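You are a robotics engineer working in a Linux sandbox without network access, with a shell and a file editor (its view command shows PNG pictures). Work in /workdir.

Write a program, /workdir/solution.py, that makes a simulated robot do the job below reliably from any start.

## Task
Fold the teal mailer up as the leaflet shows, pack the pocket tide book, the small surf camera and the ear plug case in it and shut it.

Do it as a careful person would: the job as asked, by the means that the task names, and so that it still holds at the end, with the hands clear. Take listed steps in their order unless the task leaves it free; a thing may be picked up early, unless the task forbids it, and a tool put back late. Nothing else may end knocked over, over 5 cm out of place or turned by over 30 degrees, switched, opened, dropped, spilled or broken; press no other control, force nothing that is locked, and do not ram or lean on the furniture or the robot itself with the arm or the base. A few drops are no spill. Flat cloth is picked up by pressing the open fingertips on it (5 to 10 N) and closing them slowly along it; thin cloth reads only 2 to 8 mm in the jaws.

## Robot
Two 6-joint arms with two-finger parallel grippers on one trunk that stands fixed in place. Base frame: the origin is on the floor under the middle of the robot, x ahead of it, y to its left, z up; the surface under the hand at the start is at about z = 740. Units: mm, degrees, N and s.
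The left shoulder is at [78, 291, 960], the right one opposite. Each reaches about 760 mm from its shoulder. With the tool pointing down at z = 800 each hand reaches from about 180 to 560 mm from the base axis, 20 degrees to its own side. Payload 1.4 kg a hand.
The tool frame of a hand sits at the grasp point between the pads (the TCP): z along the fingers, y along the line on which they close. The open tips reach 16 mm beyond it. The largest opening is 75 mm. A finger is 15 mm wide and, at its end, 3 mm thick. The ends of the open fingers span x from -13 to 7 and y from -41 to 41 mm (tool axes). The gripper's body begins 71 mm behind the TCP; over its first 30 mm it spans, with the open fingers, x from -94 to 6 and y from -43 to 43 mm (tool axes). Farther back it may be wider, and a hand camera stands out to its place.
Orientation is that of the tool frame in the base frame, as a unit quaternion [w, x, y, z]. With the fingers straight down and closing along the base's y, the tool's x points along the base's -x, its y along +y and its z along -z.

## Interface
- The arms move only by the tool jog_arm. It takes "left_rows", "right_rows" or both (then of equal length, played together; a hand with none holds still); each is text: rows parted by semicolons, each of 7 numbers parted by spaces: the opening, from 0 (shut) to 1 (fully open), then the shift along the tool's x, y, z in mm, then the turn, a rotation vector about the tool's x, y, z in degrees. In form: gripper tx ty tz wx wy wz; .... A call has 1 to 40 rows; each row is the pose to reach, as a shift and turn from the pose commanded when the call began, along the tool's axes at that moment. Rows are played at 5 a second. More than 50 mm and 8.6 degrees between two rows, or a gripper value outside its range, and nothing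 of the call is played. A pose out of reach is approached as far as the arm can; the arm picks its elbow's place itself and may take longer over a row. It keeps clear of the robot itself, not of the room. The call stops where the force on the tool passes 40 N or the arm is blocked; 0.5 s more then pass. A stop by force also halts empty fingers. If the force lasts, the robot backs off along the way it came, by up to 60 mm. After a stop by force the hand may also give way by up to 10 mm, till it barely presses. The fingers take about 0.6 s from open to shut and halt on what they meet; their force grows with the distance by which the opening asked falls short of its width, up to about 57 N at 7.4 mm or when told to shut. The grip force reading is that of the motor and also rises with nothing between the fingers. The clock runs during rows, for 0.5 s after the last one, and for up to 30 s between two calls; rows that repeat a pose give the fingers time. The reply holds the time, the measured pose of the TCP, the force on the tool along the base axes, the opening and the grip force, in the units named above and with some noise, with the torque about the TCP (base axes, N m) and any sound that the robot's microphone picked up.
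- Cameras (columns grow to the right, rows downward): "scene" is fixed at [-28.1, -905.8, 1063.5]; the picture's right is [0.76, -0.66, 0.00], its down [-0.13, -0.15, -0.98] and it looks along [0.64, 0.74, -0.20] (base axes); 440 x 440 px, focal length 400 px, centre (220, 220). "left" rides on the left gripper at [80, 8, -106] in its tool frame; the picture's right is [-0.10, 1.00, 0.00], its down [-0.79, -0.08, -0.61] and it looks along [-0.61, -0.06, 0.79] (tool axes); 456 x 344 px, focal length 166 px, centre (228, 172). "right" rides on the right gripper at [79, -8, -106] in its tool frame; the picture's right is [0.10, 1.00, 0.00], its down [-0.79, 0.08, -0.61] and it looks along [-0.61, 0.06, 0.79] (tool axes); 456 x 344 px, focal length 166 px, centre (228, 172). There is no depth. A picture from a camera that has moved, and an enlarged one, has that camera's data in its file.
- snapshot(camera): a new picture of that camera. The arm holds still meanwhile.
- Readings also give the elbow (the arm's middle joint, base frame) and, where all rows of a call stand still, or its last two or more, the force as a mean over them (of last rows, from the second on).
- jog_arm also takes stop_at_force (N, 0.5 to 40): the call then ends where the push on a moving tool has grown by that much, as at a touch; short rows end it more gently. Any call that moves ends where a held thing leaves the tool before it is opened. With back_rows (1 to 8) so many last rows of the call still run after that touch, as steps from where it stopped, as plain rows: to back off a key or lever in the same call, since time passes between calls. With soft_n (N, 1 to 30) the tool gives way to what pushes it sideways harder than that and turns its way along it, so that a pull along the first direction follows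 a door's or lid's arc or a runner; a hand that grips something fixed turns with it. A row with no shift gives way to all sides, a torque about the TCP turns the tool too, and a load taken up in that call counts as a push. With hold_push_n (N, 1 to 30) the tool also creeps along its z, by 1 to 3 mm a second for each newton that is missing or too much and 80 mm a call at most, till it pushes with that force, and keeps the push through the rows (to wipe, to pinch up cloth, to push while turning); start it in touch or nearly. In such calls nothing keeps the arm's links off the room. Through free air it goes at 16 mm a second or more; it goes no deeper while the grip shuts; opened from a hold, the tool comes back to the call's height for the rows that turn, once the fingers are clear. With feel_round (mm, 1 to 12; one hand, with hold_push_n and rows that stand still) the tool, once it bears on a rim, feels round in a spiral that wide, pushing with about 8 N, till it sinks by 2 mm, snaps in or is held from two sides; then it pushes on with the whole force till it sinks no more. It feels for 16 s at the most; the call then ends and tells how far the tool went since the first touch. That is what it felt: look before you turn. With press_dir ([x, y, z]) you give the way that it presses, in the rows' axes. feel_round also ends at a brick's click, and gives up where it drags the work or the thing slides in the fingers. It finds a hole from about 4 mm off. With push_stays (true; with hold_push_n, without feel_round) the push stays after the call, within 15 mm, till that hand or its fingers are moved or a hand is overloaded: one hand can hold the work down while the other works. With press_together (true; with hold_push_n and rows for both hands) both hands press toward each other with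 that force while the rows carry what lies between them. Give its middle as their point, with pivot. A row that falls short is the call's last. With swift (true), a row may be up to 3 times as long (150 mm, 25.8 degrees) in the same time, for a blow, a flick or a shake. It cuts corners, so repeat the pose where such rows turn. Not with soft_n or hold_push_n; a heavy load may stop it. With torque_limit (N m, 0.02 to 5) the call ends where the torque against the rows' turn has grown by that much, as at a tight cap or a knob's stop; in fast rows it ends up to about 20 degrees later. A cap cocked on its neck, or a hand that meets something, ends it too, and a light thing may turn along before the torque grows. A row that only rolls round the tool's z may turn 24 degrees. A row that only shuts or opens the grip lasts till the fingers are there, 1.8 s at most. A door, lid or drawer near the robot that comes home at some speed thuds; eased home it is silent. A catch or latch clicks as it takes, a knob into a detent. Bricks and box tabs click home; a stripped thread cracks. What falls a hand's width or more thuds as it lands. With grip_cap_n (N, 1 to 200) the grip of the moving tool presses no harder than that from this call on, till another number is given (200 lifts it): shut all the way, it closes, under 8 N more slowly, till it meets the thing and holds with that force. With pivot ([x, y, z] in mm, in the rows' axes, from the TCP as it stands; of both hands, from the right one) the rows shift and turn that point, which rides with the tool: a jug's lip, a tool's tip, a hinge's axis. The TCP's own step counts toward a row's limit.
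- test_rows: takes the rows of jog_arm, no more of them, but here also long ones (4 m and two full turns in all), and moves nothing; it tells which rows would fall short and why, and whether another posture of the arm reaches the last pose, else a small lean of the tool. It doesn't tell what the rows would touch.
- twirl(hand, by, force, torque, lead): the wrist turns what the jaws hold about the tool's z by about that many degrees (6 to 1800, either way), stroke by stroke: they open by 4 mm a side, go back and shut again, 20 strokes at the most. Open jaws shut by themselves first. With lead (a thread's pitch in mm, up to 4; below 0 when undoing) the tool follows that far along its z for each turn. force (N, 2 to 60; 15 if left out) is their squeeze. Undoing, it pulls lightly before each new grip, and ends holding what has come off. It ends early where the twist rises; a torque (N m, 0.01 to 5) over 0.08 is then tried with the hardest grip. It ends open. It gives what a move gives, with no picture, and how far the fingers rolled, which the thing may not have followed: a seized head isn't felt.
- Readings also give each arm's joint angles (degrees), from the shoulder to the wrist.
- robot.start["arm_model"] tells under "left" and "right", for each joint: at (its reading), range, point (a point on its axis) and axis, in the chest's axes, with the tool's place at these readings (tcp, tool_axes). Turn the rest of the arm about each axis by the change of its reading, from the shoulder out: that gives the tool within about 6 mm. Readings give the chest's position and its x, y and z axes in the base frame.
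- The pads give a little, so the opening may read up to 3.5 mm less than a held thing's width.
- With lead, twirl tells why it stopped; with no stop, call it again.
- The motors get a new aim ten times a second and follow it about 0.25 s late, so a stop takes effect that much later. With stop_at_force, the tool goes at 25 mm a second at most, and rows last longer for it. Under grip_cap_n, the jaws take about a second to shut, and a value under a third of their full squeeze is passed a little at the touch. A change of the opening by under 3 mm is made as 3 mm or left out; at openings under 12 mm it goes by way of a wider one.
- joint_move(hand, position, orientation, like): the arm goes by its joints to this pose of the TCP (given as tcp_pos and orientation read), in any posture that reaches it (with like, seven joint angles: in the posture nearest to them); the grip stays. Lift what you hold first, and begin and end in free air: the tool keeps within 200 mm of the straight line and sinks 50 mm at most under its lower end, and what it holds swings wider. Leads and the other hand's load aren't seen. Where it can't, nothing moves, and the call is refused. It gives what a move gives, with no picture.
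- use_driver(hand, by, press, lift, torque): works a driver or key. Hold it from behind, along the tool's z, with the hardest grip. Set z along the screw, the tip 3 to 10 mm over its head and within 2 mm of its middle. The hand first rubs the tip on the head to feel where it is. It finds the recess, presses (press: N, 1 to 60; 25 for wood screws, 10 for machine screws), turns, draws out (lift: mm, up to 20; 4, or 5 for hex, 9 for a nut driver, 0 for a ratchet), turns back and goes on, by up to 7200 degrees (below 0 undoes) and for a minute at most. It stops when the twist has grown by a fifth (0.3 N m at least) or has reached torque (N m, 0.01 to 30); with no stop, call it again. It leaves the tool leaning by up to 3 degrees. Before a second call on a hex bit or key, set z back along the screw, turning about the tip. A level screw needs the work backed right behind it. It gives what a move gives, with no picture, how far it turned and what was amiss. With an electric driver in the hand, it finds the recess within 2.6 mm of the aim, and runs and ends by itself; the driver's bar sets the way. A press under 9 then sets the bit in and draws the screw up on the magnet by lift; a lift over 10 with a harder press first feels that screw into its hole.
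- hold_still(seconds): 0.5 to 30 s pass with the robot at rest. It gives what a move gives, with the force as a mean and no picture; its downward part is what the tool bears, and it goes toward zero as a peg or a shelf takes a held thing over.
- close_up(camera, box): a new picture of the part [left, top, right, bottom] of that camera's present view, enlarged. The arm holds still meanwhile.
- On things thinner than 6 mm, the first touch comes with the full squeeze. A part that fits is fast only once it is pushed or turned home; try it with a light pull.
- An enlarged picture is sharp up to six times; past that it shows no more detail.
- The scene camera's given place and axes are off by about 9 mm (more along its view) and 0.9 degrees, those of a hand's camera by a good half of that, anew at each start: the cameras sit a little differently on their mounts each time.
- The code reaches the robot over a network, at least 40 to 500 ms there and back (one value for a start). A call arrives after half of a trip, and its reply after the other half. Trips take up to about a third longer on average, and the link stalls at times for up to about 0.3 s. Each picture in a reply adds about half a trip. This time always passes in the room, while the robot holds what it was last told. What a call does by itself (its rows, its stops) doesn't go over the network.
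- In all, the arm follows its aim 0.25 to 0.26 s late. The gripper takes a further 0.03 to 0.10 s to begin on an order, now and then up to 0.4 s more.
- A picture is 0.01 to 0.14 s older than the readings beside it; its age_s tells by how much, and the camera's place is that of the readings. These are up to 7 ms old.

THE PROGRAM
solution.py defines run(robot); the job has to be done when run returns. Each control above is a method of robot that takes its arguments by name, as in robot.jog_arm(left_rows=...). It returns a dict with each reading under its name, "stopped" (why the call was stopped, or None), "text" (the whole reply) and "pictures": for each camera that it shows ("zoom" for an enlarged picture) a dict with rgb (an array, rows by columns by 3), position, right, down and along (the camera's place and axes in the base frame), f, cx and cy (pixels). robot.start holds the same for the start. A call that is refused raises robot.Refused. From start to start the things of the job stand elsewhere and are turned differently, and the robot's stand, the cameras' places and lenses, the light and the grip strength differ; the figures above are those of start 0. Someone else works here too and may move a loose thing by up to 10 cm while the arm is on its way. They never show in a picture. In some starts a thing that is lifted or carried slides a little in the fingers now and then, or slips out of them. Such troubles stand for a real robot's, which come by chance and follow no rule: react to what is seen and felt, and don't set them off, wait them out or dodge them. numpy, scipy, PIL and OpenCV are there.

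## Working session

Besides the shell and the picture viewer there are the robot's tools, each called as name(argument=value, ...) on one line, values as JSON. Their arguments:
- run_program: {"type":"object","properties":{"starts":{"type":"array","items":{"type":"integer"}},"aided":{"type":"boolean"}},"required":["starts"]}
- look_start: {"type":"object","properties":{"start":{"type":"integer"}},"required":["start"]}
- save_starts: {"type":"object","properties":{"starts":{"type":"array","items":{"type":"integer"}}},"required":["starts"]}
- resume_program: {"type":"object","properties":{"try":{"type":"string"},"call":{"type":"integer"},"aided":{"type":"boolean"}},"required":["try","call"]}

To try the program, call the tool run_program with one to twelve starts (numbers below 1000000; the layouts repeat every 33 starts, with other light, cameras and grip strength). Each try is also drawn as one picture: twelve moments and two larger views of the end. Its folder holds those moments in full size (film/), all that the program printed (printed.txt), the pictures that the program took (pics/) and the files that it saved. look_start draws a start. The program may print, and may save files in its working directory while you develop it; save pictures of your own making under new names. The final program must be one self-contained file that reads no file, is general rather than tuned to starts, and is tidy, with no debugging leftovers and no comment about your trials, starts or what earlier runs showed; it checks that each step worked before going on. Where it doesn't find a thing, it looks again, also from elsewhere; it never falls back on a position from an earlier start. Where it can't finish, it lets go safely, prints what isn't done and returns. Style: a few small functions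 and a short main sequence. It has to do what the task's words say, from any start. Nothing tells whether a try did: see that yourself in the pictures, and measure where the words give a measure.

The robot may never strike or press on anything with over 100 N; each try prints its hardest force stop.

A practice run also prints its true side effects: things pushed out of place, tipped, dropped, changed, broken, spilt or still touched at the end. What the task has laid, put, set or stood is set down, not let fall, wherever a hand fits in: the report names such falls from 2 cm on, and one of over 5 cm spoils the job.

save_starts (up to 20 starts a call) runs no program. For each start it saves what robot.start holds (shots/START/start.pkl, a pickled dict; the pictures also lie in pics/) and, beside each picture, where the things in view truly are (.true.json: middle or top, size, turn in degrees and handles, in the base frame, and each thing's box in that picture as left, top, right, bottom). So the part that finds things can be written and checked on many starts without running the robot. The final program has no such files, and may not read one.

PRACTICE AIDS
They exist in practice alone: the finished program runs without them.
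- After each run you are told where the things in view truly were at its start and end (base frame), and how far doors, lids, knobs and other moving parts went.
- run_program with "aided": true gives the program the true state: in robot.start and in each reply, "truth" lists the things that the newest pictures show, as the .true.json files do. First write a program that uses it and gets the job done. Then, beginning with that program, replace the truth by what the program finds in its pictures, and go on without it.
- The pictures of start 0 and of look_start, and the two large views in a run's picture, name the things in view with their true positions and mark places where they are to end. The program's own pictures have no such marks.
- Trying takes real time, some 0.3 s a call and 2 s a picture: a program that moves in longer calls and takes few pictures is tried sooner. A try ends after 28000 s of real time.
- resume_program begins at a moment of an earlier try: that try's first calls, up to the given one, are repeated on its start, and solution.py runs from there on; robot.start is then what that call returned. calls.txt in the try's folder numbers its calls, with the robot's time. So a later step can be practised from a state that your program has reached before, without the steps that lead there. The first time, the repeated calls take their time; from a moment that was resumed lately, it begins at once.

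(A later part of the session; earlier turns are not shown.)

run_program(starts=[200,202,204,205,207,208,209,210,212,213,214,215], aided=true)

```text
start 200: the program ran to its end; ended at 1494 s after 875 calls; force stops 0; side effects: none; picture: runs/131_start200/film.png
truly, at the start (base frame, mm): teal mailer middle [398.0, -26.0, 741.0], turned -48.0 degrees; pocket tide book middle [521.0, 270.0, 748.0], turned -7.0 degrees; teal mailer inside top [401.0, -23.0, 743.0], turned -48.0 degrees; small surf camera middle [307.0, -185.0, 752.0], turned -11.0 degrees; ear plug case middle [380.0, 239.0, 749.0], turned -33.0 degrees; teal mailer front wall middle [334.0, -83.0, 741.0], turned to 0.0 degrees (shut 90.0, open 0.0); teal mailer left lid wing middle [456.0, 163.0, 741.0], turned to 0.0 degrees (shut 90.0, open 0.0); teal mailer left front ear middle [261.0, 1.0, 741.0], turned to -0.0 degrees (shut 90.0, open 0.0); teal mailer left back ear middle [387.0, 113.0, 741.0], turned to 0.0 degrees (shut 90.0, open 0.0); teal mailer right front ear middle [409.0, -165.0, 741.0], turned to -0.0 degrees (shut 90.0, open 0.0); teal mailer left outer wall middle [316.0, 66.0, 741.0], turned to -0.0 degrees (shut 90.0, open 0.0); teal mailer left inner wall middle [270.0, 117.0, 741.0], turned to 0.0 degrees (shut 90.0, open 0.0); teal mailer left wall top middle [293.0, 92.0, 741.0], turned to 0.0 degrees (shut 90.0, open 0.0); teal mailer right outer wall middle [479.0, -118.0, 741.0], turned to -0.0 degrees (shut 90.0, open 0.0); teal mailer back wall middle [462.0, 31.0, 741.0], turned to -0.0 degrees (shut 90.0, open 0.0); teal mailer right wall top middle [502.0, -144.0, 741.0], turned to 0.0 degrees (shut 90.0, open 0.0)
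truly, at the end (base frame, mm): teal mailer middle [437.0, 98.0, 741.0], turned -88.0 degrees; teal mailer inside top [441.0, 98.0, 743.0], turned -88.0 degrees; small surf camera middle [416.0, 121.0, 755.0], turned 91.0 degrees; teal mailer left wall top middle [434.0, 186.0, 805.0], turned to 89.9 degrees (shut 90.0, open 0.0); teal mailer left front ear middle [404.0, 185.0, 772.0], turned to 89.5 degrees (shut 90.0, open 0.0); teal mailer left outer wall middle [434.0, 189.0, 773.0], turned to 89.6 degrees (shut 90.0, open 0.0); teal mailer left inner wall middle [435.0, 182.0, 774.0], turned to 89.5 degrees (shut 90.0, open 0.0); teal mailer left back ear middle [464.0, 186.0, 771.0], turned to 89.5 degrees (shut 90.0, open 0.0); teal mailer front wall middle [382.0, 97.0, 773.0], turned to 89.3 degrees (shut 90.0, open 0.0); teal mailer tuck flap middle [385.0, 97.0, 772.0], turned to 88.2 degrees (shut 90.0, open 0.0); teal mailer lid middle [437.0, 98.0, 802.0], turned to 91.4 degrees (shut 90.0, open 0.0); teal mailer back wall middle [490.0, 99.0, 773.0], turned to 91.1 degrees (shut 90.0, open 0.0); teal mailer right wall top middle [439.0, 10.0, 805.0], turned to 89.4 degrees (shut 90.0, open 0.0); teal mailer right front ear middle [409.0, 10.0, 772.0], turned to 89.5 degrees (shut 90.0, open 0.0); teal mailer right lid wing middle [440.0, 18.0, 779.0], turned to 89.0 degrees (shut 90.0, open 0.0)
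truly, parts that move: teal mailer front wall turns from 90 (shut) to 0 (open) degrees: 0 at the start, 0 to 143.2 on the way, 89.3 at the end; teal mailer left lid wing turns from 90 (shut) to 0 (open) degrees: 0 at the start, -0.1 to 153.3 on the way, 89.7 at the end; teal mailer left front ear turns from 90 (shut) to 0 (open) degrees: -0 at the start, -14.1 to 157.5 on the way, 89.5 at the end; teal mailer left back ear turns from 90 (shut) to 0 (open) degrees: 0 at the start, -45.1 to 160.7 on the way, 89.5 at the end; teal mailer right front ear turns from 90 (shut) to 0 (open) degrees: -0 at the start, -14.1 to 150.8 on the way, 89.5 at the end; teal mailer left outer wall turns from 90 (shut) to 0 (open) degrees: -0 at the start, -0 to 90.5 on the way, 89.6 at the end; teal mailer left inner wall turns from 90 (shut) to 0 (open) degrees: 0 at the start, -0.1 to 106 on the way, 89.5 at the end; teal mailer left wall top turns from 90 (shut) to 0 (open) degrees: 0 at the start, -0.1 to 98.3 on the way, 89.9 at the end
The mailer is folded, packed and shut.

start 202: the program ran to its end; ended at 1879 s after 872 calls; force stops 0; side effects: none; picture: runs/131_start202/film.png
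truly, at the start (base frame, mm): teal mailer middle [522.0, -15.0, 741.0], turned 123.0 degrees; pocket tide book middle [661.0, 318.0, 748.0], turned -180.0 degrees; teal mailer inside top [519.0, -18.0, 743.0], turned 123.0 degrees; small surf camera middle [537.0, -226.0, 752.0], turned -72.0 degrees; ear plug case middle [397.0, 285.0, 749.0], turned -96.0 degrees; teal mailer right lid wing middle [324.0, -23.0, 741.0], turned to 0.0 degrees (shut 90.0, open 0.0); teal mailer lid middle [381.0, -108.0, 741.0], turned to -0.0 degrees (shut 90.0, open 0.0); teal mailer tuck flap middle [314.0, -152.0, 741.0], turned to -0.0 degrees (shut 90.0, open 0.0); teal mailer right back ear middle [391.0, 31.0, 741.0], turned to 0.0 degrees (shut 90.0, open 0.0); teal mailer back wall middle [451.0, -62.0, 741.0], turned to -0.0 degrees (shut 90.0, open 0.0); teal mailer left lid wing middle [437.0, -194.0, 741.0], turned to 0.0 degrees (shut 90.0, open 0.0); teal mailer left back ear middle [513.0, -154.0, 741.0], turned to 0.0 degrees (shut 90.0, open 0.0); teal mailer right outer wall middle [455.0, 87.0, 741.0], turned to -0.0 degrees (shut 90.0, open 0.0); teal mailer right wall top middle [436.0, 116.0, 741.0], turned to 0.0 degrees (shut 90.0, open 0.0); teal mailer right inner wall middle [417.0, 145.0, 741.0], turned to 0.0 degrees (shut 90.0, open 0.0); teal mailer left outer wall middle [589.0, -118.0, 741.0], turned to -0.0 degrees (shut 90.0, open 0.0)
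truly, at the end (base frame, mm): teal mailer middle [448.0, 100.0, 741.0], turned -95.0 degrees; teal mailer inside top [452.0, 99.0, 743.0], turned -95.0 degrees; small surf camera middle [427.0, 127.0, 755.0], turned 83.0 degrees; teal mailer left wall top middle [456.0, 187.0, 805.0], turned to 89.5 degrees (shut 90.0, open 0.0); teal mailer left front ear middle [425.0, 190.0, 772.0], turned to 89.5 degrees (shut 90.0, open 0.0); teal mailer left outer wall middle [456.0, 190.0, 773.0], turned to 89.6 degrees (shut 90.0, open 0.0); teal mailer left inner wall middle [455.0, 183.0, 774.0], turned to 89.9 degrees (shut 90.0, open 0.0); teal mailer left back ear middle [485.0, 184.0, 771.0], turned to 89.5 degrees (shut 90.0, open 0.0); teal mailer front wall middle [394.0, 105.0, 773.0], turned to 89.2 degrees (shut 90.0, open 0.0); teal mailer tuck flap middle [397.0, 104.0, 772.0], turned to 88.3 degrees (shut 90.0, open 0.0); teal mailer lid middle [448.0, 99.0, 802.0], turned to 91.3 degrees (shut 90.0, open 0.0); teal mailer back wall middle [501.0, 95.0, 773.0], turned to 91.2 degrees (shut 90.0, open 0.0); teal mailer right wall top middle [440.0, 12.0, 805.0], turned to 85.9 degrees (shut 90.0, open 0.0); teal mailer right front ear middle [409.0, 15.0, 772.0], turned to 89.5 degrees (shut 90.0, open 0.0); teal mailer right lid wing middle [442.0, 21.0, 779.0], turned to 92.3 degrees (shut 90.0, open 0.0)
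truly, parts that move: teal mailer right lid wing turns from 90 (shut) to 0 (open) degrees: 0 at the start, 0 to 155.3 on the way, 92.3 at the end; teal mailer lid turns from 90 (shut) to 0 (open) degrees: -0 at the start, -5.2 to 91.4 on the way, 91.3 at the end; teal mailer tuck flap turns from 90 (shut) to 0 (open) degrees: -0 at the start, -0.5 to 136.9 on the way, 88.3 at the end; teal mailer right back ear turns from 90 (shut) to 0 (open) degrees: 0 at the start, -29.8 to 153.8 on the way, 89.5 at the end; teal mailer back wall turns from 90 (shut) to 0 (open) degrees: -0 at the start, -0.1 to 147.5 on the way, 91.2 at the end; teal mailer left lid wing turns from 90 (shut) to 0 (open) degrees: 0 at the start, 0 to 161.3 on the way, 95.1 at the end; teal mailer left back ear turns from 90 (shut) to 0 (open) degrees: 0 at the start, -29.8 to 158.3 on the way, 89.5 at the end; teal mailer right outer wall turns from 90 (shut) to 0 (open) degrees: -0 at the start, -0 to 90.5 on the way, 89.6 at the end
The mailer is folded, packed and shut.

start 204: the program ran to its end; ended at 1387 s after 820 calls; force stops 0; side effects: none; picture: runs/131_start204/film.png
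truly, at the start (base frame, mm): teal mailer middle [321.0, 35.0, 741.0], turned -76.0 degrees; pocket tide book middle [402.0, 311.0, 748.0], turned -6.0 degrees; teal mailer inside top [325.0, 36.0, 743.0], turned -76.0 degrees; small surf camera middle [285.0, -328.0, 752.0], turned -20.0 degrees; ear plug case middle [293.0, 347.0, 749.0], turned 110.0 degrees; teal mailer front wall middle [238.0, 15.0, 741.0], turned to 0.0 degrees (shut 90.0, open 0.0); teal mailer right front ear middle [265.0, -93.0, 741.0], turned to -0.0 degrees (shut 90.0, open 0.0); teal mailer left inner wall middle [276.0, 221.0, 741.0], turned to 0.0 degrees (shut 90.0, open 0.0); teal mailer left back ear middle [377.0, 163.0, 741.0], turned to 0.0 degrees (shut 90.0, open 0.0); teal mailer left wall top middle [284.0, 188.0, 741.0], turned to 0.0 degrees (shut 90.0, open 0.0); teal mailer right outer wall middle [350.0, -84.0, 741.0], turned to -0.0 degrees (shut 90.0, open 0.0); teal mailer left outer wall middle [292.0, 154.0, 741.0], turned to -0.0 degrees (shut 90.0, open 0.0); teal mailer left lid wing middle [462.0, 174.0, 741.0], turned to 0.0 degrees (shut 90.0, open 0.0); teal mailer right wall top middle [358.0, -118.0, 741.0], turned to 0.0 degrees (shut 90.0, open 0.0); teal mailer back wall middle [404.0, 55.0, 741.0], turned to -0.0 degrees (shut 90.0, open 0.0); teal mailer left front ear middle [213.0, 123.0, 741.0], turned to -0.0 degrees (shut 90.0, open 0.0)
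truly, at the end (base frame, mm): teal mailer middle [450.0, 87.0, 741.0], turned -94.0 degrees; teal mailer inside top [454.0, 87.0, 743.0], turned -94.0 degrees; small surf camera middle [426.0, 111.0, 755.0], turned -94.0 degrees; teal mailer left wall top middle [456.0, 175.0, 805.0], turned to 89.6 degrees (shut 90.0, open 0.0); teal mailer left front ear middle [425.0, 177.0, 772.0], turned to 89.5 degrees (shut 90.0, open 0.0); teal mailer left outer wall middle [456.0, 178.0, 773.0], turned to 89.6 degrees (shut 90.0, open 0.0); teal mailer left inner wall middle [455.0, 171.0, 774.0], turned to 89.8 degrees (shut 90.0, open 0.0); teal mailer left back ear middle [485.0, 173.0, 771.0], turned to 89.5 degrees (shut 90.0, open 0.0); teal mailer front wall middle [396.0, 91.0, 773.0], turned to 89.2 degrees (shut 90.0, open 0.0); teal mailer tuck flap middle [399.0, 90.0, 772.0], turned to 88.2 degrees (shut 90.0, open 0.0); teal mailer lid middle [450.0, 87.0, 802.0], turned to 91.3 degrees (shut 90.0, open 0.0); teal mailer back wall middle [503.0, 84.0, 773.0], turned to 91.2 degrees (shut 90.0, open 0.0); leaflet middle [669.0, -347.0, 873.0], turned -91.0 degrees; teal mailer right wall top middle [444.0, 0.0, 805.0], turned to 90.0 degrees (shut 90.0, open 0.0); teal mailer right front ear middle [414.0, 2.0, 772.0], turned to 89.5 degrees (shut 90.0, open 0.0); teal mailer right lid wing middle [446.0, 9.0, 779.0], turned to 93.9 degrees (shut 90.0, open 0.0)
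truly, parts that move: teal mailer front wall turns from 90 (shut) to 0 (open) degrees: 0 at the start, 0 to 140 on the way, 89.2 at the end; teal mailer right front ear turns from 90 (shut) to 0 (open) degrees: -0 at the start, -7.5 to 151.8 on the way, 89.5 at the end; teal mailer left inner wall turns from 90 (shut) to 0 (open) degrees: 0 at the start, -0.1 to 106.7 on the way, 89.8 at the end; teal mailer left back ear turns from 90 (shut) to 0 (open) degrees: 0 at the start, -55.2 to 164.9 on the way, 89.5 at the end; teal mailer left wall top turns from 90 (shut) to 0 (open) degrees: 0 at the start, -0.2 to 99 on the way, 89.6 at the end; teal mailer right outer wall turns from 90 (shut) to 0 (open) degrees: -0 at the start, -0.1 to 90.4 on the way, 89.6 at the end; teal mailer left outer wall turns from 90 (shut) to 0 (open) degrees: -0 at the start, -0 to 90.5 on the way, 89.6 at the end; teal mailer left lid wing turns from 90 (shut) to 0 (open) degrees: 0 at the start, 0 to 162.9 on the way, 95.4 at the end
The mailer is folded, packed and shut.

start 205: the program ran to its end; ended at 1629 s after 923 calls; force stops 0; side effects: none; picture: runs/131_start205/film.png
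truly, at the start (base frame, mm): teal mailer middle [384.0, -16.0, 741.0], turned -21.0 degrees; pocket tide book middle [490.0, 318.0, 748.0], turned -153.0 degrees; teal mailer inside top [386.0, -12.0, 743.0], turned -21.0 degrees; small surf camera middle [338.0, -390.0, 752.0], turned -108.0 degrees; ear plug case middle [346.0, 307.0, 749.0], turned -91.0 degrees; teal mailer front wall middle [354.0, -96.0, 741.0], turned to 0.0 degrees (shut 90.0, open 0.0); teal mailer left front ear middle [251.0, -55.0, 741.0], turned to -0.0 degrees (shut 90.0, open 0.0); teal mailer right front ear middle [459.0, -134.0, 741.0], turned to -0.0 degrees (shut 90.0, open 0.0); teal mailer left outer wall middle [270.0, 27.0, 741.0], turned to -0.0 degrees (shut 90.0, open 0.0); teal mailer left wall top middle [237.0, 40.0, 741.0], turned to -0.0 degrees (shut 90.0, open 0.0); teal mailer right outer wall middle [499.0, -59.0, 741.0], turned to -0.0 degrees (shut 90.0, open 0.0); teal mailer left back ear middle [310.0, 102.0, 741.0], turned to 0.0 degrees (shut 90.0, open 0.0); teal mailer left inner wall middle [205.0, 52.0, 741.0], turned to -0.0 degrees (shut 90.0, open 0.0); teal mailer back wall middle [415.0, 64.0, 741.0], turned to -0.0 degrees (shut 90.0, open 0.0); teal mailer right wall top middle [531.0, -72.0, 741.0], turned to 0.0 degrees (shut 90.0, open 0.0); teal mailer left lid wing middle [348.0, 179.0, 741.0], turned to 0.0 degrees (shut 90.0, open 0.0)
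truly, at the end (base frame, mm): teal mailer middle [453.0, 116.0, 741.0], turned -90.0 degrees; teal mailer inside top [457.0, 116.0, 743.0], turned -90.0 degrees; small surf camera middle [428.0, 141.0, 755.0], turned -91.0 degrees; teal mailer left wall top middle [454.0, 203.0, 805.0], turned to 88.6 degrees (shut 90.0, open 0.0); teal mailer left front ear middle [424.0, 203.0, 772.0], turned to 89.5 degrees (shut 90.0, open 0.0); teal mailer left outer wall middle [454.0, 207.0, 773.0], turned to 89.6 degrees (shut 90.0, open 0.0); teal mailer left inner wall middle [454.0, 200.0, 774.0], turned to 90.7 degrees (shut 90.0, open 0.0); teal mailer left back ear middle [484.0, 203.0, 771.0], turned to 89.5 degrees (shut 90.0, open 0.0); teal mailer front wall middle [399.0, 116.0, 773.0], turned to 89.3 degrees (shut 90.0, open 0.0); teal mailer tuck flap middle [402.0, 116.0, 772.0], turned to 88.2 degrees (shut 90.0, open 0.0); teal mailer lid middle [454.0, 116.0, 802.0], turned to 91.4 degrees (shut 90.0, open 0.0); teal mailer back wall middle [507.0, 115.0, 773.0], turned to 91.1 degrees (shut 90.0, open 0.0); teal mailer right wall top middle [453.0, 28.0, 805.0], turned to 85.5 degrees (shut 90.0, open 0.0); teal mailer right lid wing middle [454.0, 38.0, 779.0], turned to 95.8 degrees (shut 90.0, open 0.0); teal mailer right front ear middle [422.0, 28.0, 772.0], turned to 89.5 degrees (shut 90.0, open 0.0)
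truly, parts that move: teal mailer front wall turns from 90 (shut) to 0 (open) degrees: 0 at the start, 0 to 141.2 on the way, 89.3 at the end; teal mailer left front ear turns from 90 (shut) to 0 (open) degrees: -0 at the start, -9.8 to 159.2 on the way, 89.5 at the end; teal mailer right front ear turns from 90 (shut) to 0 (open) degrees: -0 at the start, -9.8 to 157 on the way, 89.5 at the end; teal mailer left outer wall turns from 90 (shut) to 0 (open) degrees: -0 at the start, -0 to 90.4 on the way, 89.6 at the end; teal mailer left wall top turns from 90 (shut) to 0 (open) degrees: -0 at the start, -0 to 98.3 on the way, 88.6 at the end; teal mailer right outer wall turns from 90 (shut) to 0 (open) degrees: -0 at the start, -0 to 90.5 on the way, 89.6 at the end; teal mailer left back ear turns from 90 (shut) to 0 (open) degrees: 0 at the start, -36.3 to 155.1 on the way, 89.5 at the end; teal mailer left inner wall turns from 90 (shut) to 0 (open) degrees: -0 at the start, -0.1 to 109.3 on the way, 90.7 at the end
The mailer is folded, packed and shut.

start 207: the program ran to its end; ended at 1500 s after 889 calls; force stops 0; side effects: none; picture: runs/131_start207/film.png
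truly, at the start (base frame, mm): teal mailer middle [394.0, -67.0, 741.0], turned -76.0 degrees; pocket tide book middle [475.0, 265.0, 748.0], turned 149.0 degrees; teal mailer inside top [398.0, -66.0, 743.0], turned -76.0 degrees; small surf camera middle [335.0, -362.0, 752.0], turned -117.0 degrees; ear plug case middle [301.0, 332.0, 749.0], turned 177.0 degrees; teal mailer right front ear middle [341.0, -196.0, 741.0], turned to -0.0 degrees (shut 90.0, open 0.0); teal mailer right outer wall middle [425.0, -186.0, 741.0], turned to -0.0 degrees (shut 90.0, open 0.0); teal mailer right wall top middle [434.0, -220.0, 741.0], turned to 0.0 degrees (shut 90.0, open 0.0); teal mailer front wall middle [312.0, -89.0, 741.0], turned to 0.0 degrees (shut 90.0, open 0.0); teal mailer right inner wall middle [442.0, -253.0, 741.0], turned to 0.0 degrees (shut 90.0, open 0.0); teal mailer left inner wall middle [347.0, 118.0, 741.0], turned to 0.0 degrees (shut 90.0, open 0.0); teal mailer left wall top middle [355.0, 85.0, 741.0], turned to 0.0 degrees (shut 90.0, open 0.0); teal mailer left outer wall middle [364.0, 51.0, 741.0], turned to -0.0 degrees (shut 90.0, open 0.0); teal mailer left front ear middle [285.0, 19.0, 741.0], turned to -0.0 degrees (shut 90.0, open 0.0); teal mailer right back ear middle [504.0, -154.0, 741.0], turned to 0.0 degrees (shut 90.0, open 0.0); teal mailer back wall middle [477.0, -46.0, 741.0], turned to -0.0 degrees (shut 90.0, open 0.0)
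truly, at the end (base frame, mm): teal mailer middle [446.0, 95.0, 741.0], turned -93.0 degrees; pocket tide book middle [448.0, 51.0, 751.0], turned 179.0 degrees; teal mailer inside top [450.0, 95.0, 743.0], turned -93.0 degrees; ear plug case middle [468.0, 122.0, 752.0], turned 126.0 degrees; teal mailer left wall top middle [452.0, 183.0, 805.0], turned to 90.1 degrees (shut 90.0, open 0.0); teal mailer left outer wall middle [452.0, 186.0, 773.0], turned to 89.6 degrees (shut 90.0, open 0.0); teal mailer left inner wall middle [452.0, 179.0, 774.0], turned to 89.3 degrees (shut 90.0, open 0.0); teal mailer left lid wing middle [452.0, 172.0, 779.0], turned to 95.5 degrees (shut 90.0, open 0.0); leaflet middle [602.0, -422.0, 873.0], turned -91.0 degrees; teal mailer front wall middle [392.0, 98.0, 773.0], turned to 89.2 degrees (shut 90.0, open 0.0); teal mailer tuck flap middle [395.0, 98.0, 772.0], turned to 88.4 degrees (shut 90.0, open 0.0); teal mailer lid middle [447.0, 95.0, 802.0], turned to 91.2 degrees (shut 90.0, open 0.0); teal mailer back wall middle [500.0, 92.0, 773.0], turned to 91.1 degrees (shut 90.0, open 0.0); teal mailer right wall top middle [441.0, 8.0, 805.0], turned to 85.1 degrees (shut 90.0, open 0.0)
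truly, parts that move: teal mailer right front ear turns from 90 (shut) to 0 (open) degrees: -0 at the start, -11.4 to 152.9 on the way, 89.5 at the end; teal mailer right outer wall turns from 90 (shut) to 0 (open) degrees: -0 at the start, -0 to 90.5 on the way, 89.6 at the end; teal mailer right wall top turns from 90 (shut) to 0 (open) degrees: 0 at the start, 0 to 98.8 on the way, 85.1 at the end; teal mailer front wall turns from 90 (shut) to 0 (open) degrees: 0 at the start, 0 to 141.9 on the way, 89.2 at the end; teal mailer right inner wall turns from 90 (shut) to 0 (open) degrees: 0 at the start, -0.1 to 109.3 on the way, 94.2 at the end; teal mailer left inner wall turns from 90 (shut) to 0 (open) degrees: 0 at the start, 0 to 108.2 on the way, 89.3 at the end; teal mailer left wall top turns from 90 (shut) to 0 (open) degrees: 0 at the start, -0.1 to 99 on the way, 90.1 at the end; teal mailer left outer wall turns from 90 (shut) to 0 (open) degrees: -0 at the start, -0 to 90.4 on the way, 89.6 at the end
The mailer is folded, packed and shut.

start 208: the program ran to its end; ended at 1495 s after 844 calls; force stops 1, the hardest at 40 N; side effects: none; picture: runs/131_start208/film.png
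truly, at the start (base frame, mm): teal mailer middle [455.0, 133.0, 741.0], turned -82.0 degrees; pocket tide book middle [445.0, 435.0, 748.0], turned 107.0 degrees; teal mailer inside top [459.0, 133.0, 743.0], turned -82.0 degrees; small surf camera middle [388.0, -269.0, 752.0], turned -25.0 degrees; ear plug case middle [537.0, 351.0, 749.0], turned -85.0 degrees; teal mailer right front ear middle [387.0, 11.0, 741.0], turned to -0.0 degrees (shut 90.0, open 0.0); teal mailer front wall middle [370.0, 121.0, 741.0], turned to 0.0 degrees (shut 90.0, open 0.0); teal mailer right outer wall middle [472.0, 11.0, 741.0], turned to -0.0 degrees (shut 90.0, open 0.0); teal mailer right wall top middle [476.0, -23.0, 741.0], turned to 0.0 degrees (shut 90.0, open 0.0); teal mailer right inner wall middle [481.0, -57.0, 741.0], turned to 0.0 degrees (shut 90.0, open 0.0); teal mailer left front ear middle [356.0, 231.0, 741.0], turned to -0.0 degrees (shut 90.0, open 0.0); teal mailer right back ear middle [553.0, 34.0, 741.0], turned to 0.0 degrees (shut 90.0, open 0.0); teal mailer back wall middle [539.0, 144.0, 741.0], turned to -0.0 degrees (shut 90.0, open 0.0); teal mailer left outer wall middle [438.0, 254.0, 741.0], turned to -0.0 degrees (shut 90.0, open 0.0); teal mailer left inner wall middle [428.0, 322.0, 741.0], turned to 0.0 degrees (shut 90.0, open 0.0); teal mailer left wall top middle [433.0, 288.0, 741.0], turned to 0.0 degrees (shut 90.0, open 0.0)
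truly, at the end (base frame, mm): teal mailer middle [464.0, 91.0, 741.0], turned -97.0 degrees; teal mailer inside top [468.0, 91.0, 743.0], turned -97.0 degrees; small surf camera middle [440.0, 113.0, 755.0], turned 86.0 degrees; teal mailer left front ear middle [444.0, 182.0, 772.0], turned to 89.5 degrees (shut 90.0, open 0.0); teal mailer left wall top middle [474.0, 179.0, 805.0], turned to 88.9 degrees (shut 90.0, open 0.0); teal mailer left outer wall middle [474.0, 182.0, 773.0], turned to 89.6 degrees (shut 90.0, open 0.0); teal mailer left inner wall middle [474.0, 175.0, 774.0], turned to 90.4 degrees (shut 90.0, open 0.0); teal mailer left back ear middle [503.0, 175.0, 771.0], turned to 89.5 degrees (shut 90.0, open 0.0); teal mailer front wall middle [410.0, 98.0, 773.0], turned to 89.3 degrees (shut 90.0, open 0.0); teal mailer tuck flap middle [413.0, 97.0, 772.0], turned to 88.2 degrees (shut 90.0, open 0.0); teal mailer lid middle [464.0, 91.0, 802.0], turned to 91.4 degrees (shut 90.0, open 0.0); teal mailer back wall middle [517.0, 85.0, 773.0], turned to 91.1 degrees (shut 90.0, open 0.0); teal mailer right wall top middle [454.0, 4.0, 805.0], turned to 84.2 degrees (shut 90.0, open 0.0)
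truly, parts that move: teal mailer right front ear turns from 90 (shut) to 0 (open) degrees: -0 at the start, -9.4 to 150.5 on the way, 89.5 at the end; teal mailer front wall turns from 90 (shut) to 0 (open) degrees: 0 at the start, 0 to 141 on the way, 89.3 at the end; teal mailer right outer wall turns from 90 (shut) to 0 (open) degrees: -0 at the start, -0 to 90.6 on the way, 89.6 at the end; teal mailer right wall top turns from 90 (shut) to 0 (open) degrees: 0 at the start, 0 to 94.9 on the way, 84.2 at the end; teal mailer right inner wall turns from 90 (shut) to 0 (open) degrees: 0 at the start, 0 to 114.4 on the way, 95.1 at the end; teal mailer left front ear turns from 90 (shut) to 0 (open) degrees: -0 at the start, -9.4 to 151.5 on the way, 89.5 at the end; teal mailer right back ear turns from 90 (shut) to 0 (open) degrees: 0 at the start, -44.9 to 153.6 on the way, 89.5 at the end; teal mailer back wall turns from 90 (shut) to 0 (open) degrees: -0 at the start, -0.1 to 151.1 on the way, 91.1 at the end
The mailer is folded, packed and shut.

start 209: the program ran to its end; ended at 1833 s after 891 calls; force stops 0; side effects: none; picture: runs/131_start209/film.png
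truly, at the start (base frame, mm): teal mailer middle [401.0, 217.0, 741.0], turned -132.0 degrees; pocket tide book middle [459.0, 499.0, 748.0], turned 111.0 degrees; teal mailer inside top [404.0, 215.0, 743.0], turned -132.0 degrees; small surf camera middle [271.0, -278.0, 752.0], turned -51.0 degrees; ear plug case middle [246.0, 299.0, 749.0], turned 113.0 degrees; teal mailer right inner wall middle [273.0, 74.0, 741.0], turned to 0.0 degrees (shut 90.0, open 0.0); teal mailer right wall top middle [296.0, 100.0, 741.0], turned to 0.0 degrees (shut 90.0, open 0.0); teal mailer right outer wall middle [319.0, 126.0, 741.0], turned to -0.0 degrees (shut 90.0, open 0.0); teal mailer right back ear middle [389.0, 78.0, 741.0], turned to 0.0 degrees (shut 90.0, open 0.0); teal mailer right front ear middle [264.0, 190.0, 741.0], turned to -0.0 degrees (shut 90.0, open 0.0); teal mailer right lid wing middle [459.0, 28.0, 741.0], turned to 0.0 degrees (shut 90.0, open 0.0); teal mailer back wall middle [465.0, 160.0, 741.0], turned to -0.0 degrees (shut 90.0, open 0.0); teal mailer front wall middle [337.0, 274.0, 741.0], turned to 0.0 degrees (shut 90.0, open 0.0); teal mailer left front ear middle [412.0, 356.0, 741.0], turned to -0.0 degrees (shut 90.0, open 0.0); teal mailer lid middle [527.0, 105.0, 741.0], turned to -0.0 degrees (shut 90.0, open 0.0); teal mailer left outer wall middle [482.0, 309.0, 741.0], turned to -0.0 degrees (shut 90.0, open 0.0)
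truly, at the end (base frame, mm): teal mailer middle [446.0, 110.0, 741.0], turned -90.0 degrees; teal mailer inside top [450.0, 110.0, 743.0], turned -90.0 degrees; small surf camera middle [428.0, 132.0, 755.0], turned -90.0 degrees; teal mailer left wall top middle [446.0, 198.0, 805.0], turned to 89.7 degrees (shut 90.0, open 0.0); teal mailer left front ear middle [416.0, 198.0, 772.0], turned to 89.5 degrees (shut 90.0, open 0.0); teal mailer left outer wall middle [446.0, 201.0, 773.0], turned to 89.6 degrees (shut 90.0, open 0.0); teal mailer left inner wall middle [446.0, 194.0, 774.0], turned to 89.7 degrees (shut 90.0, open 0.0); teal mailer left back ear middle [476.0, 197.0, 771.0], turned to 89.5 degrees (shut 90.0, open 0.0); teal mailer front wall middle [391.0, 110.0, 773.0], turned to 89.3 degrees (shut 90.0, open 0.0); teal mailer tuck flap middle [394.0, 110.0, 772.0], turned to 88.2 degrees (shut 90.0, open 0.0); teal mailer lid middle [446.0, 110.0, 802.0], turned to 91.4 degrees (shut 90.0, open 0.0); teal mailer back wall middle [499.0, 110.0, 773.0], turned to 91.1 degrees (shut 90.0, open 0.0); teal mailer right wall top middle [445.0, 22.0, 805.0], turned to 89.6 degrees (shut 90.0, open 0.0); teal mailer right front ear middle [415.0, 23.0, 772.0], turned to 89.5 degrees (shut 90.0, open 0.0); teal mailer right lid wing middle [446.0, 33.0, 779.0], turned to 95.2 degrees (shut 90.0, open 0.0)
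truly, parts that move: teal mailer right inner wall turns from 90 (shut) to 0 (open) degrees: 0 at the start, -0.1 to 111.4 on the way, 89.8 at the end; teal mailer right wall top turns from 90 (shut) to 0 (open) degrees: 0 at the start, 0 to 99.3 on the way, 89.6 at the end; teal mailer right outer wall turns from 90 (shut) to 0 (open) degrees: -0 at the start, -0 to 90.4 on the way, 89.6 at the end; teal mailer right back ear turns from 90 (shut) to 0 (open) degrees: 0 at the start, -42.1 to 154.5 on the way, 89.5 at the end; teal mailer right front ear turns from 90 (shut) to 0 (open) degrees: -0 at the start, -21.5 to 150.8 on the way, 89.5 at the end; teal mailer right lid wing turns from 90 (shut) to 0 (open) degrees: 0 at the start, -0.2 to 160 on the way, 95.2 at the end; teal mailer back wall turns from 90 (shut) to 0 (open) degrees: -0 at the start, -0 to 150.4 on the way, 91.1 at the end; teal mailer front wall turns from 90 (shut) to 0 (open) degrees: 0 at the start, 0 to 145.8 on the way, 89.3 at the end
The mailer is folded, packed and shut.

start 210: the program ran to its end; ended at 1469 s after 874 calls; force stops 0; side effects: none; picture: runs/131_start210/film.png
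truly, at the start (base frame, mm): teal mailer middle [288.0, -13.0, 741.0], turned -73.0 degrees; pocket tide book middle [371.0, 309.0, 748.0], turned 151.0 degrees; teal mailer inside top [291.0, -11.0, 743.0], turned -73.0 degrees; small surf camera middle [359.0, -267.0, 752.0], turned 152.0 degrees; ear plug case middle [289.0, 400.0, 749.0], turned 84.0 degrees; teal mailer front wall middle [206.0, -38.0, 741.0], turned to 0.0 degrees (shut 90.0, open 0.0); teal mailer left back ear middle [335.0, 119.0, 741.0], turned to 0.0 degrees (shut 90.0, open 0.0); teal mailer right front ear middle [240.0, -144.0, 741.0], turned to -0.0 degrees (shut 90.0, open 0.0); teal mailer right outer wall middle [324.0, -130.0, 741.0], turned to -0.0 degrees (shut 90.0, open 0.0); teal mailer left lid wing middle [419.0, 136.0, 741.0], turned to 0.0 degrees (shut 90.0, open 0.0); teal mailer left inner wall middle [231.0, 170.0, 741.0], turned to 0.0 degrees (shut 90.0, open 0.0); teal mailer left wall top middle [241.0, 138.0, 741.0], turned to 0.0 degrees (shut 90.0, open 0.0); teal mailer back wall middle [369.0, 13.0, 741.0], turned to -0.0 degrees (shut 90.0, open 0.0); teal mailer right wall top middle [334.0, -163.0, 741.0], turned to 0.0 degrees (shut 90.0, open 0.0); teal mailer left outer wall middle [251.0, 104.0, 741.0], turned to -0.0 degrees (shut 90.0, open 0.0); teal mailer right back ear middle [401.0, -94.0, 741.0], turned to 0.0 degrees (shut 90.0, open 0.0)
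truly, at the end (base frame, mm): teal mailer middle [452.0, 94.0, 741.0], turned -89.0 degrees; teal mailer inside top [456.0, 94.0, 743.0], turned -89.0 degrees; small surf camera middle [428.0, 116.0, 755.0], turned -90.0 degrees; teal mailer left wall top middle [449.0, 181.0, 804.0], turned to 91.9 degrees (shut 90.0, open 0.0); teal mailer left front ear middle [419.0, 181.0, 772.0], turned to 89.5 degrees (shut 90.0, open 0.0); teal mailer left outer wall middle [449.0, 185.0, 773.0], turned to 89.6 degrees (shut 90.0, open 0.0); teal mailer left inner wall middle [449.0, 178.0, 773.0], turned to 87.5 degrees (shut 90.0, open 0.0); teal mailer left lid wing middle [451.0, 172.0, 779.0], turned to 93.1 degrees (shut 90.0, open 0.0); teal mailer left back ear middle [479.0, 182.0, 771.0], turned to 89.5 degrees (shut 90.0, open 0.0); teal mailer front wall middle [397.0, 92.0, 773.0], turned to 89.2 degrees (shut 90.0, open 0.0); teal mailer tuck flap middle [400.0, 92.0, 772.0], turned to 88.2 degrees (shut 90.0, open 0.0); teal mailer lid middle [452.0, 94.0, 802.0], turned to 91.3 degrees (shut 90.0, open 0.0); leaflet middle [627.0, -403.0, 873.0], turned -93.0 degrees; teal mailer back wall middle [505.0, 95.0, 773.0], turned to 91.2 degrees (shut 90.0, open 0.0); teal mailer right wall top middle [454.0, 6.0, 805.0], turned to 88.6 degrees (shut 90.0, open 0.0)
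truly, parts that move: teal mailer front wall turns from 90 (shut) to 0 (open) degrees: 0 at the start, 0 to 141.2 on the way, 89.2 at the end; teal mailer left back ear turns from 90 (shut) to 0 (open) degrees: 0 at the start, -51.2 to 167.2 on the way, 89.5 at the end; teal mailer right front ear turns from 90 (shut) to 0 (open) degrees: -0 at the start, -10.4 to 152.9 on the way, 89.5 at the end; teal mailer right outer wall turns from 90 (shut) to 0 (open) degrees: -0 at the start, -0 to 90.4 on the way, 89.6 at the end; teal mailer left lid wing turns from 90 (shut) to 0 (open) degrees: 0 at the start, 0 to 158.9 on the way, 93.1 at the end; teal mailer left inner wall turns from 90 (shut) to 0 (open) degrees: 0 at the start, -0.2 to 107 on the way, 87.5 at the end; teal mailer left wall top turns from 90 (shut) to 0 (open) degrees: 0 at the start, -0.3 to 99 on the way, 91.9 at the end; teal mailer back wall turns from 90 (shut) to 0 (open) degrees: -0 at the start, -0.2 to 152.9 on the way, 91.2 at the end
The mailer is folded, packed and shut.

start 212: the program ran to its end; ended at 1668 s after 876 calls; force stops 0; side effects: none; picture: runs/131_start212/film.png
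truly, at the start (base frame, mm): teal mailer middle [392.0, 20.0, 741.0], turned -118.0 degrees; pocket tide book middle [580.0, 266.0, 748.0], turned -95.0 degrees; teal mailer inside top [395.0, 19.0, 743.0], turned -118.0 degrees; small surf camera middle [382.0, -236.0, 752.0], turned 124.0 degrees; ear plug case middle [463.0, 360.0, 749.0], turned -7.0 degrees; teal mailer right outer wall middle [335.0, -88.0, 741.0], turned to -0.0 degrees (shut 90.0, open 0.0); teal mailer right wall top middle [319.0, -119.0, 741.0], turned to 0.0 degrees (shut 90.0, open 0.0); teal mailer right front ear middle [266.0, -39.0, 741.0], turned to -0.0 degrees (shut 90.0, open 0.0); teal mailer right inner wall middle [303.0, -149.0, 741.0], turned to 0.0 degrees (shut 90.0, open 0.0); teal mailer right back ear middle [415.0, -117.0, 741.0], turned to 0.0 degrees (shut 90.0, open 0.0); teal mailer left front ear middle [369.0, 158.0, 741.0], turned to -0.0 degrees (shut 90.0, open 0.0); teal mailer front wall middle [316.0, 60.0, 741.0], turned to 0.0 degrees (shut 90.0, open 0.0); teal mailer left inner wall middle [481.0, 190.0, 741.0], turned to 0.0 degrees (shut 90.0, open 0.0); teal mailer back wall middle [468.0, -19.0, 741.0], turned to -0.0 degrees (shut 90.0, open 0.0); teal mailer left wall top middle [465.0, 160.0, 741.0], turned to 0.0 degrees (shut 90.0, open 0.0); teal mailer left outer wall middle [449.0, 129.0, 741.0], turned to -0.0 degrees (shut 90.0, open 0.0)
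truly, at the end (base frame, mm): teal mailer middle [456.0, 117.0, 741.0], turned -92.0 degrees; teal mailer inside top [460.0, 117.0, 743.0], turned -92.0 degrees; small surf camera middle [440.0, 142.0, 755.0], turned 89.0 degrees; teal mailer left wall top middle [459.0, 205.0, 805.0], turned to 89.1 degrees (shut 90.0, open 0.0); teal mailer left front ear middle [429.0, 206.0, 772.0], turned to 89.5 degrees (shut 90.0, open 0.0); teal mailer left outer wall middle [459.0, 208.0, 773.0], turned to 89.6 degrees (shut 90.0, open 0.0); teal mailer left inner wall middle [459.0, 201.0, 774.0], turned to 90.2 degrees (shut 90.0, open 0.0); teal mailer left lid wing middle [460.0, 193.0, 779.0], turned to 97.8 degrees (shut 90.0, open 0.0); teal mailer left back ear middle [489.0, 204.0, 771.0], turned to 89.5 degrees (shut 90.0, open 0.0); teal mailer front wall middle [402.0, 119.0, 773.0], turned to 89.2 degrees (shut 90.0, open 0.0); teal mailer tuck flap middle [405.0, 119.0, 772.0], turned to 88.2 degrees (shut 90.0, open 0.0); teal mailer lid middle [456.0, 117.0, 802.0], turned to 91.4 degrees (shut 90.0, open 0.0); teal mailer back wall middle [509.0, 115.0, 773.0], turned to 91.2 degrees (shut 90.0, open 0.0); teal mailer right wall top middle [453.0, 29.0, 805.0], turned to 89.5 degrees (shut 90.0, open 0.0); teal mailer right front ear middle [422.0, 31.0, 772.0], turned to 89.5 degrees (shut 90.0, open 0.0); teal mailer right lid wing middle [454.0, 37.0, 779.0], turned to 89.1 degrees (shut 90.0, open 0.0)
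truly, parts that move: teal mailer right outer wall turns from 90 (shut) to 0 (open) degrees: -0 at the start, -0 to 90.4 on the way, 89.6 at the end; teal mailer right wall top turns from 90 (shut) to 0 (open) degrees: 0 at the start, 0 to 98.7 on the way, 89.5 at the end; teal mailer right front ear turns from 90 (shut) to 0 (open) degrees: -0 at the start, -9.8 to 150.8 on the way, 89.5 at the end; teal mailer right inner wall turns from 90 (shut) to 0 (open) degrees: 0 at the start, 0 to 111.5 on the way, 89.8 at the end; teal mailer right back ear turns from 90 (shut) to 0 (open) degrees: 0 at the start, -37.2 to 152.6 on the way, 89.5 at the end; teal mailer left front ear turns from 90 (shut) to 0 (open) degrees: -0 at the start, -9.8 to 153 on the way, 89.5 at the end; teal mailer front wall turns from 90 (shut) to 0 (open) degrees: 0 at the start, 0 to 141.2 on the way, 89.2 at the end; teal mailer left inner wall turns from 90 (shut) to 0 (open) degrees: 0 at the start, -0.1 to 108.2 on the way, 90.2 at the end
The mailer is folded, packed and shut.

start 213: the program ran to its end; ended at 1858 s after 907 calls; force stops 0; side effects: none; picture: runs/131_start213/film.png
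truly, at the start (base frame, mm): teal mailer middle [397.0, -41.0, 741.0], turned -68.0 degrees; pocket tide book middle [405.0, 311.0, 748.0], turned -29.0 degrees; teal mailer inside top [400.0, -39.0, 743.0], turned -68.0 degrees; small surf camera middle [312.0, -288.0, 752.0], turned -96.0 degrees; ear plug case middle [463.0, 197.0, 749.0], turned 22.0 degrees; teal mailer left inner wall middle [326.0, 137.0, 741.0], turned to 0.0 degrees (shut 90.0, open 0.0); teal mailer left wall top middle [338.0, 106.0, 741.0], turned to 0.0 degrees (shut 90.0, open 0.0); teal mailer left outer wall middle [351.0, 73.0, 741.0], turned to -0.0 degrees (shut 90.0, open 0.0); teal mailer left front ear middle [277.0, 32.0, 741.0], turned to -0.0 degrees (shut 90.0, open 0.0); teal mailer left back ear middle [434.0, 94.0, 741.0], turned to 0.0 degrees (shut 90.0, open 0.0); teal mailer front wall middle [317.0, -72.0, 741.0], turned to 0.0 degrees (shut 90.0, open 0.0); teal mailer right front ear middle [360.0, -175.0, 741.0], turned to -0.0 degrees (shut 90.0, open 0.0); teal mailer left lid wing middle [516.0, 117.0, 741.0], turned to 0.0 degrees (shut 90.0, open 0.0); teal mailer back wall middle [476.0, -9.0, 741.0], turned to -0.0 degrees (shut 90.0, open 0.0); teal mailer right outer wall middle [442.0, -154.0, 741.0], turned to -0.0 degrees (shut 90.0, open 0.0); teal mailer right wall top middle [455.0, -187.0, 741.0], turned to 0.0 degrees (shut 90.0, open 0.0)
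truly, at the end (base frame, mm): teal mailer middle [464.0, 102.0, 741.0], turned -89.0 degrees; teal mailer inside top [468.0, 102.0, 743.0], turned -89.0 degrees; small surf camera middle [439.0, 123.0, 755.0], turned -88.0 degrees; teal mailer left wall top middle [462.0, 190.0, 805.0], turned to 84.0 degrees (shut 90.0, open 0.0); teal mailer left front ear middle [432.0, 189.0, 772.0], turned to 89.5 degrees (shut 90.0, open 0.0); teal mailer left outer wall middle [462.0, 193.0, 773.0], turned to 89.6 degrees (shut 90.0, open 0.0); teal mailer left inner wall middle [462.0, 186.0, 774.0], turned to 95.3 degrees (shut 90.0, open 0.0); teal mailer left back ear middle [492.0, 190.0, 771.0], turned to 89.5 degrees (shut 90.0, open 0.0); teal mailer front wall middle [410.0, 101.0, 773.0], turned to 89.2 degrees (shut 90.0, open 0.0); teal mailer tuck flap middle [413.0, 101.0, 772.0], turned to 88.3 degrees (shut 90.0, open 0.0); teal mailer lid middle [465.0, 102.0, 802.0], turned to 91.3 degrees (shut 90.0, open 0.0); teal mailer back wall middle [518.0, 103.0, 773.0], turned to 91.2 degrees (shut 90.0, open 0.0); teal mailer right wall top middle [467.0, 14.0, 805.0], turned to 84.9 degrees (shut 90.0, open 0.0); teal mailer right lid wing middle [467.0, 24.0, 779.0], turned to 93.9 degrees (shut 90.0, open 0.0); teal mailer right front ear middle [436.0, 14.0, 772.0], turned to 89.5 degrees (shut 90.0, open 0.0)
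truly, parts that move: teal mailer left inner wall turns from 90 (shut) to 0 (open) degrees: 0 at the start, -0.1 to 108.4 on the way, 95.3 at the end; teal mailer left wall top turns from 90 (shut) to 0 (open) degrees: 0 at the start, -0.2 to 98.6 on the way, 84 at the end; teal mailer left outer wall turns from 90 (shut) to 0 (open) degrees: -0 at the start, -0 to 90.4 on the way, 89.6 at the end; teal mailer left front ear turns from 90 (shut) to 0 (open) degrees: -0 at the start, -27.8 to 150.5 on the way, 89.5 at the end; teal mailer left back ear turns from 90 (shut) to 0 (open) degrees: 0 at the start, -44 to 154.9 on the way, 89.5 at the end; teal mailer front wall turns from 90 (shut) to 0 (open) degrees: 0 at the start, 0 to 148.5 on the way, 89.2 at the end; teal mailer right front ear turns from 90 (shut) to 0 (open) degrees: -0 at the start, -27.8 to 150.3 on the way, 89.5 at the end; teal mailer left lid wing turns from 90 (shut) to 0 (open) degrees: 0 at the start, 0 to 158.7 on the way, 94 at the end
The mailer is folded, packed and shut.

start 214: the program ran to its end; ended at 1612 s after 868 calls; force stops 0; side effects: none; picture: runs/131_start214/film.png
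truly, at the start (base frame, mm): teal mailer middle [479.0, 114.0, 741.0], turned -151.0 degrees; pocket tide book middle [622.0, 322.0, 748.0], turned 131.0 degrees; teal mailer inside top [481.0, 111.0, 743.0], turned -151.0 degrees; small surf camera middle [451.0, -395.0, 752.0], turned -149.0 degrees; ear plug case middle [510.0, 353.0, 749.0], turned -17.0 degrees; teal mailer right inner wall middle [311.0, 22.0, 741.0], turned to -0.0 degrees (shut 90.0, open 0.0); teal mailer right wall top middle [341.0, 39.0, 741.0], turned to -0.0 degrees (shut 90.0, open 0.0); teal mailer right outer wall middle [372.0, 55.0, 741.0], turned to -0.0 degrees (shut 90.0, open 0.0); teal mailer right back ear middle [422.0, -13.0, 741.0], turned to 0.0 degrees (shut 90.0, open 0.0); teal mailer right front ear middle [341.0, 135.0, 741.0], turned to -0.0 degrees (shut 90.0, open 0.0); teal mailer front wall middle [438.0, 189.0, 741.0], turned to 0.0 degrees (shut 90.0, open 0.0); teal mailer right lid wing middle [470.0, -84.0, 741.0], turned to 0.0 degrees (shut 90.0, open 0.0); teal mailer left front ear middle [536.0, 241.0, 741.0], turned to -0.0 degrees (shut 90.0, open 0.0); teal mailer back wall middle [520.0, 39.0, 741.0], turned to -0.0 degrees (shut 90.0, open 0.0); teal mailer lid middle [560.0, -35.0, 741.0], turned to -0.0 degrees (shut 90.0, open 0.0); teal mailer left outer wall middle [587.0, 173.0, 741.0], turned to -0.0 degrees (shut 90.0, open 0.0)
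truly, at the end (base frame, mm): teal mailer middle [451.0, 85.0, 741.0], turned -97.0 degrees; teal mailer inside top [455.0, 84.0, 743.0], turned -97.0 degrees; small surf camera middle [433.0, 107.0, 755.0], turned -98.0 degrees; teal mailer left wall top middle [462.0, 172.0, 805.0], turned to 86.4 degrees (shut 90.0, open 0.0); teal mailer left front ear middle [432.0, 176.0, 772.0], turned to 89.5 degrees (shut 90.0, open 0.0); teal mailer left outer wall middle [463.0, 175.0, 773.0], turned to 89.6 degrees (shut 90.0, open 0.0); teal mailer left inner wall middle [462.0, 168.0, 774.0], turned to 92.9 degrees (shut 90.0, open 0.0); teal mailer left lid wing middle [462.0, 163.0, 779.0], turned to 91.1 degrees (shut 90.0, open 0.0); teal mailer left back ear middle [491.0, 168.0, 771.0], turned to 89.5 degrees (shut 90.0, open 0.0); teal mailer front wall middle [397.0, 92.0, 773.0], turned to 89.3 degrees (shut 90.0, open 0.0); teal mailer tuck flap middle [400.0, 91.0, 772.0], turned to 88.2 degrees (shut 90.0, open 0.0); teal mailer lid middle [452.0, 85.0, 802.0], turned to 91.4 degrees (shut 90.0, open 0.0); teal mailer back wall middle [504.0, 78.0, 773.0], turned to 91.1 degrees (shut 90.0, open 0.0); teal mailer right wall top middle [440.0, -2.0, 805.0], turned to 85.3 degrees (shut 90.0, open 0.0); teal mailer right front ear middle [410.0, 2.0, 772.0], turned to 89.5 degrees (shut 90.0, open 0.0); teal mailer right lid wing middle [442.0, 5.0, 779.0], turned to 89.1 degrees (shut 90.0, open 0.0)
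truly, parts that move: teal mailer right inner wall turns from 90 (shut) to 0 (open) degrees: -0 at the start, -0 to 110.4 on the way, 94.1 at the end; teal mailer right wall top turns from 90 (shut) to 0 (open) degrees: -0 at the start, -0 to 98.1 on the way, 85.3 at the end; teal mailer right outer wall turns from 90 (shut) to 0 (open) degrees: -0 at the start, -0 to 90.4 on the way, 89.6 at the end; teal mailer right back ear turns from 90 (shut) to 0 (open) degrees: 0 at the start, -29.6 to 150 on the way, 89.5 at the end; teal mailer right front ear turns from 90 (shut) to 0 (open) degrees: -0 at the start, -6.9 to 156.2 on the way, 89.5 at the end; teal mailer front wall turns from 90 (shut) to 0 (open) degrees: 0 at the start, 0 to 139.8 on the way, 89.3 at the end; teal mailer right lid wing turns from 90 (shut) to 0 (open) degrees: 0 at the start, 0 to 147.5 on the way, 89.1 at the end; teal mailer left front ear turns from 90 (shut) to 0 (open) degrees: -0 at the start, -6.9 to 152.2 on the way, 89.5 at the end
The mailer is folded, packed and shut.

start 215: the program ran to its end; ended at 1409 s after 797 calls; force stops 0; side effects: none; picture: runs/131_start215/film.png
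truly, at the start (base frame, mm): teal mailer middle [481.0, 127.0, 741.0], turned 56.0 degrees; pocket tide book middle [412.0, 414.0, 748.0], turned 90.0 degrees; teal mailer inside top [477.0, 130.0, 743.0], turned 56.0 degrees; small surf camera middle [314.0, -170.0, 752.0], turned -21.0 degrees; ear plug case middle [472.0, 564.0, 749.0], turned 165.0 degrees; teal mailer left inner wall middle [374.0, -32.0, 741.0], turned to 0.0 degrees (shut 90.0, open 0.0); teal mailer left back ear middle [349.0, 82.0, 741.0], turned to 0.0 degrees (shut 90.0, open 0.0); teal mailer left wall top middle [393.0, -3.0, 741.0], turned to 0.0 degrees (shut 90.0, open 0.0); teal mailer left lid wing middle [282.0, 136.0, 741.0], turned to 0.0 degrees (shut 90.0, open 0.0); teal mailer left outer wall middle [413.0, 26.0, 741.0], turned to -0.0 degrees (shut 90.0, open 0.0); teal mailer tuck flap middle [273.0, 266.0, 741.0], turned to -0.0 degrees (shut 90.0, open 0.0); teal mailer right lid wing middle [396.0, 307.0, 741.0], turned to 0.0 degrees (shut 90.0, open 0.0); teal mailer left front ear middle [489.0, -12.0, 741.0], turned to -0.0 degrees (shut 90.0, open 0.0); teal mailer back wall middle [409.0, 175.0, 741.0], turned to -0.0 degrees (shut 90.0, open 0.0); teal mailer lid middle [340.0, 222.0, 741.0], turned to -0.0 degrees (shut 90.0, open 0.0); teal mailer right back ear middle [472.0, 267.0, 741.0], turned to 0.0 degrees (shut 90.0, open 0.0)
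truly, at the end (base frame, mm): teal mailer middle [461.0, 112.0, 741.0], turned -90.0 degrees; teal mailer inside top [465.0, 112.0, 743.0], turned -90.0 degrees; small surf camera middle [439.0, 137.0, 755.0], turned -90.0 degrees; teal mailer left wall top middle [460.0, 200.0, 805.0], turned to 89.5 degrees (shut 90.0, open 0.0); teal mailer left front ear middle [430.0, 200.0, 772.0], turned to 89.5 degrees (shut 90.0, open 0.0); teal mailer left outer wall middle [460.0, 203.0, 773.0], turned to 89.6 degrees (shut 90.0, open 0.0); teal mailer left inner wall middle [460.0, 196.0, 774.0], turned to 89.9 degrees (shut 90.0, open 0.0); teal mailer left back ear middle [490.0, 200.0, 771.0], turned to 89.5 degrees (shut 90.0, open 0.0); teal mailer front wall middle [406.0, 112.0, 773.0], turned to 89.2 degrees (shut 90.0, open 0.0); teal mailer tuck flap middle [409.0, 112.0, 772.0], turned to 88.2 degrees (shut 90.0, open 0.0); teal mailer lid middle [461.0, 112.0, 802.0], turned to 91.4 degrees (shut 90.0, open 0.0); teal mailer back wall middle [514.0, 113.0, 773.0], turned to 91.2 degrees (shut 90.0, open 0.0); leaflet middle [697.0, -345.0, 873.0], turned -87.0 degrees; teal mailer right wall top middle [461.0, 25.0, 805.0], turned to 84.9 degrees (shut 90.0, open 0.0); teal mailer right front ear middle [431.0, 24.0, 772.0], turned to 89.5 degrees (shut 90.0, open 0.0); teal mailer right lid wing middle [462.0, 34.0, 779.0], turned to 92.8 degrees (shut 90.0, open 0.0)
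truly, parts that move: teal mailer left inner wall turns from 90 (shut) to 0 (open) degrees: 0 at the start, 0 to 106.7 on the way, 89.9 at the end; teal mailer left back ear turns from 90 (shut) to 0 (open) degrees: 0 at the start, -35.4 to 155.3 on the way, 89.5 at the end; teal mailer left wall top turns from 90 (shut) to 0 (open) degrees: 0 at the start, 0 to 98.5 on the way, 89.5 at the end; teal mailer left lid wing turns from 90 (shut) to 0 (open) degrees: 0 at the start, 0 to 161 on the way, 94.8 at the end; teal mailer left outer wall turns from 90 (shut) to 0 (open) degrees: -0 at the start, -0 to 90.4 on the way, 89.6 at the end; teal mailer tuck flap turns from 90 (shut) to 0 (open) degrees: -0 at the start, -0.4 to 131.2 on the way, 88.2 at the end; teal mailer right lid wing turns from 90 (shut) to 0 (open) degrees: 0 at the start, -0.1 to 158.9 on the way, 92.8 at the end; teal mailer left front ear turns from 90 (shut) to 0 (open) degrees: -0 at the start, -11.5 to 156.3 on the way, 89.5 at the end
The mailer is folded, packed and shut.
```

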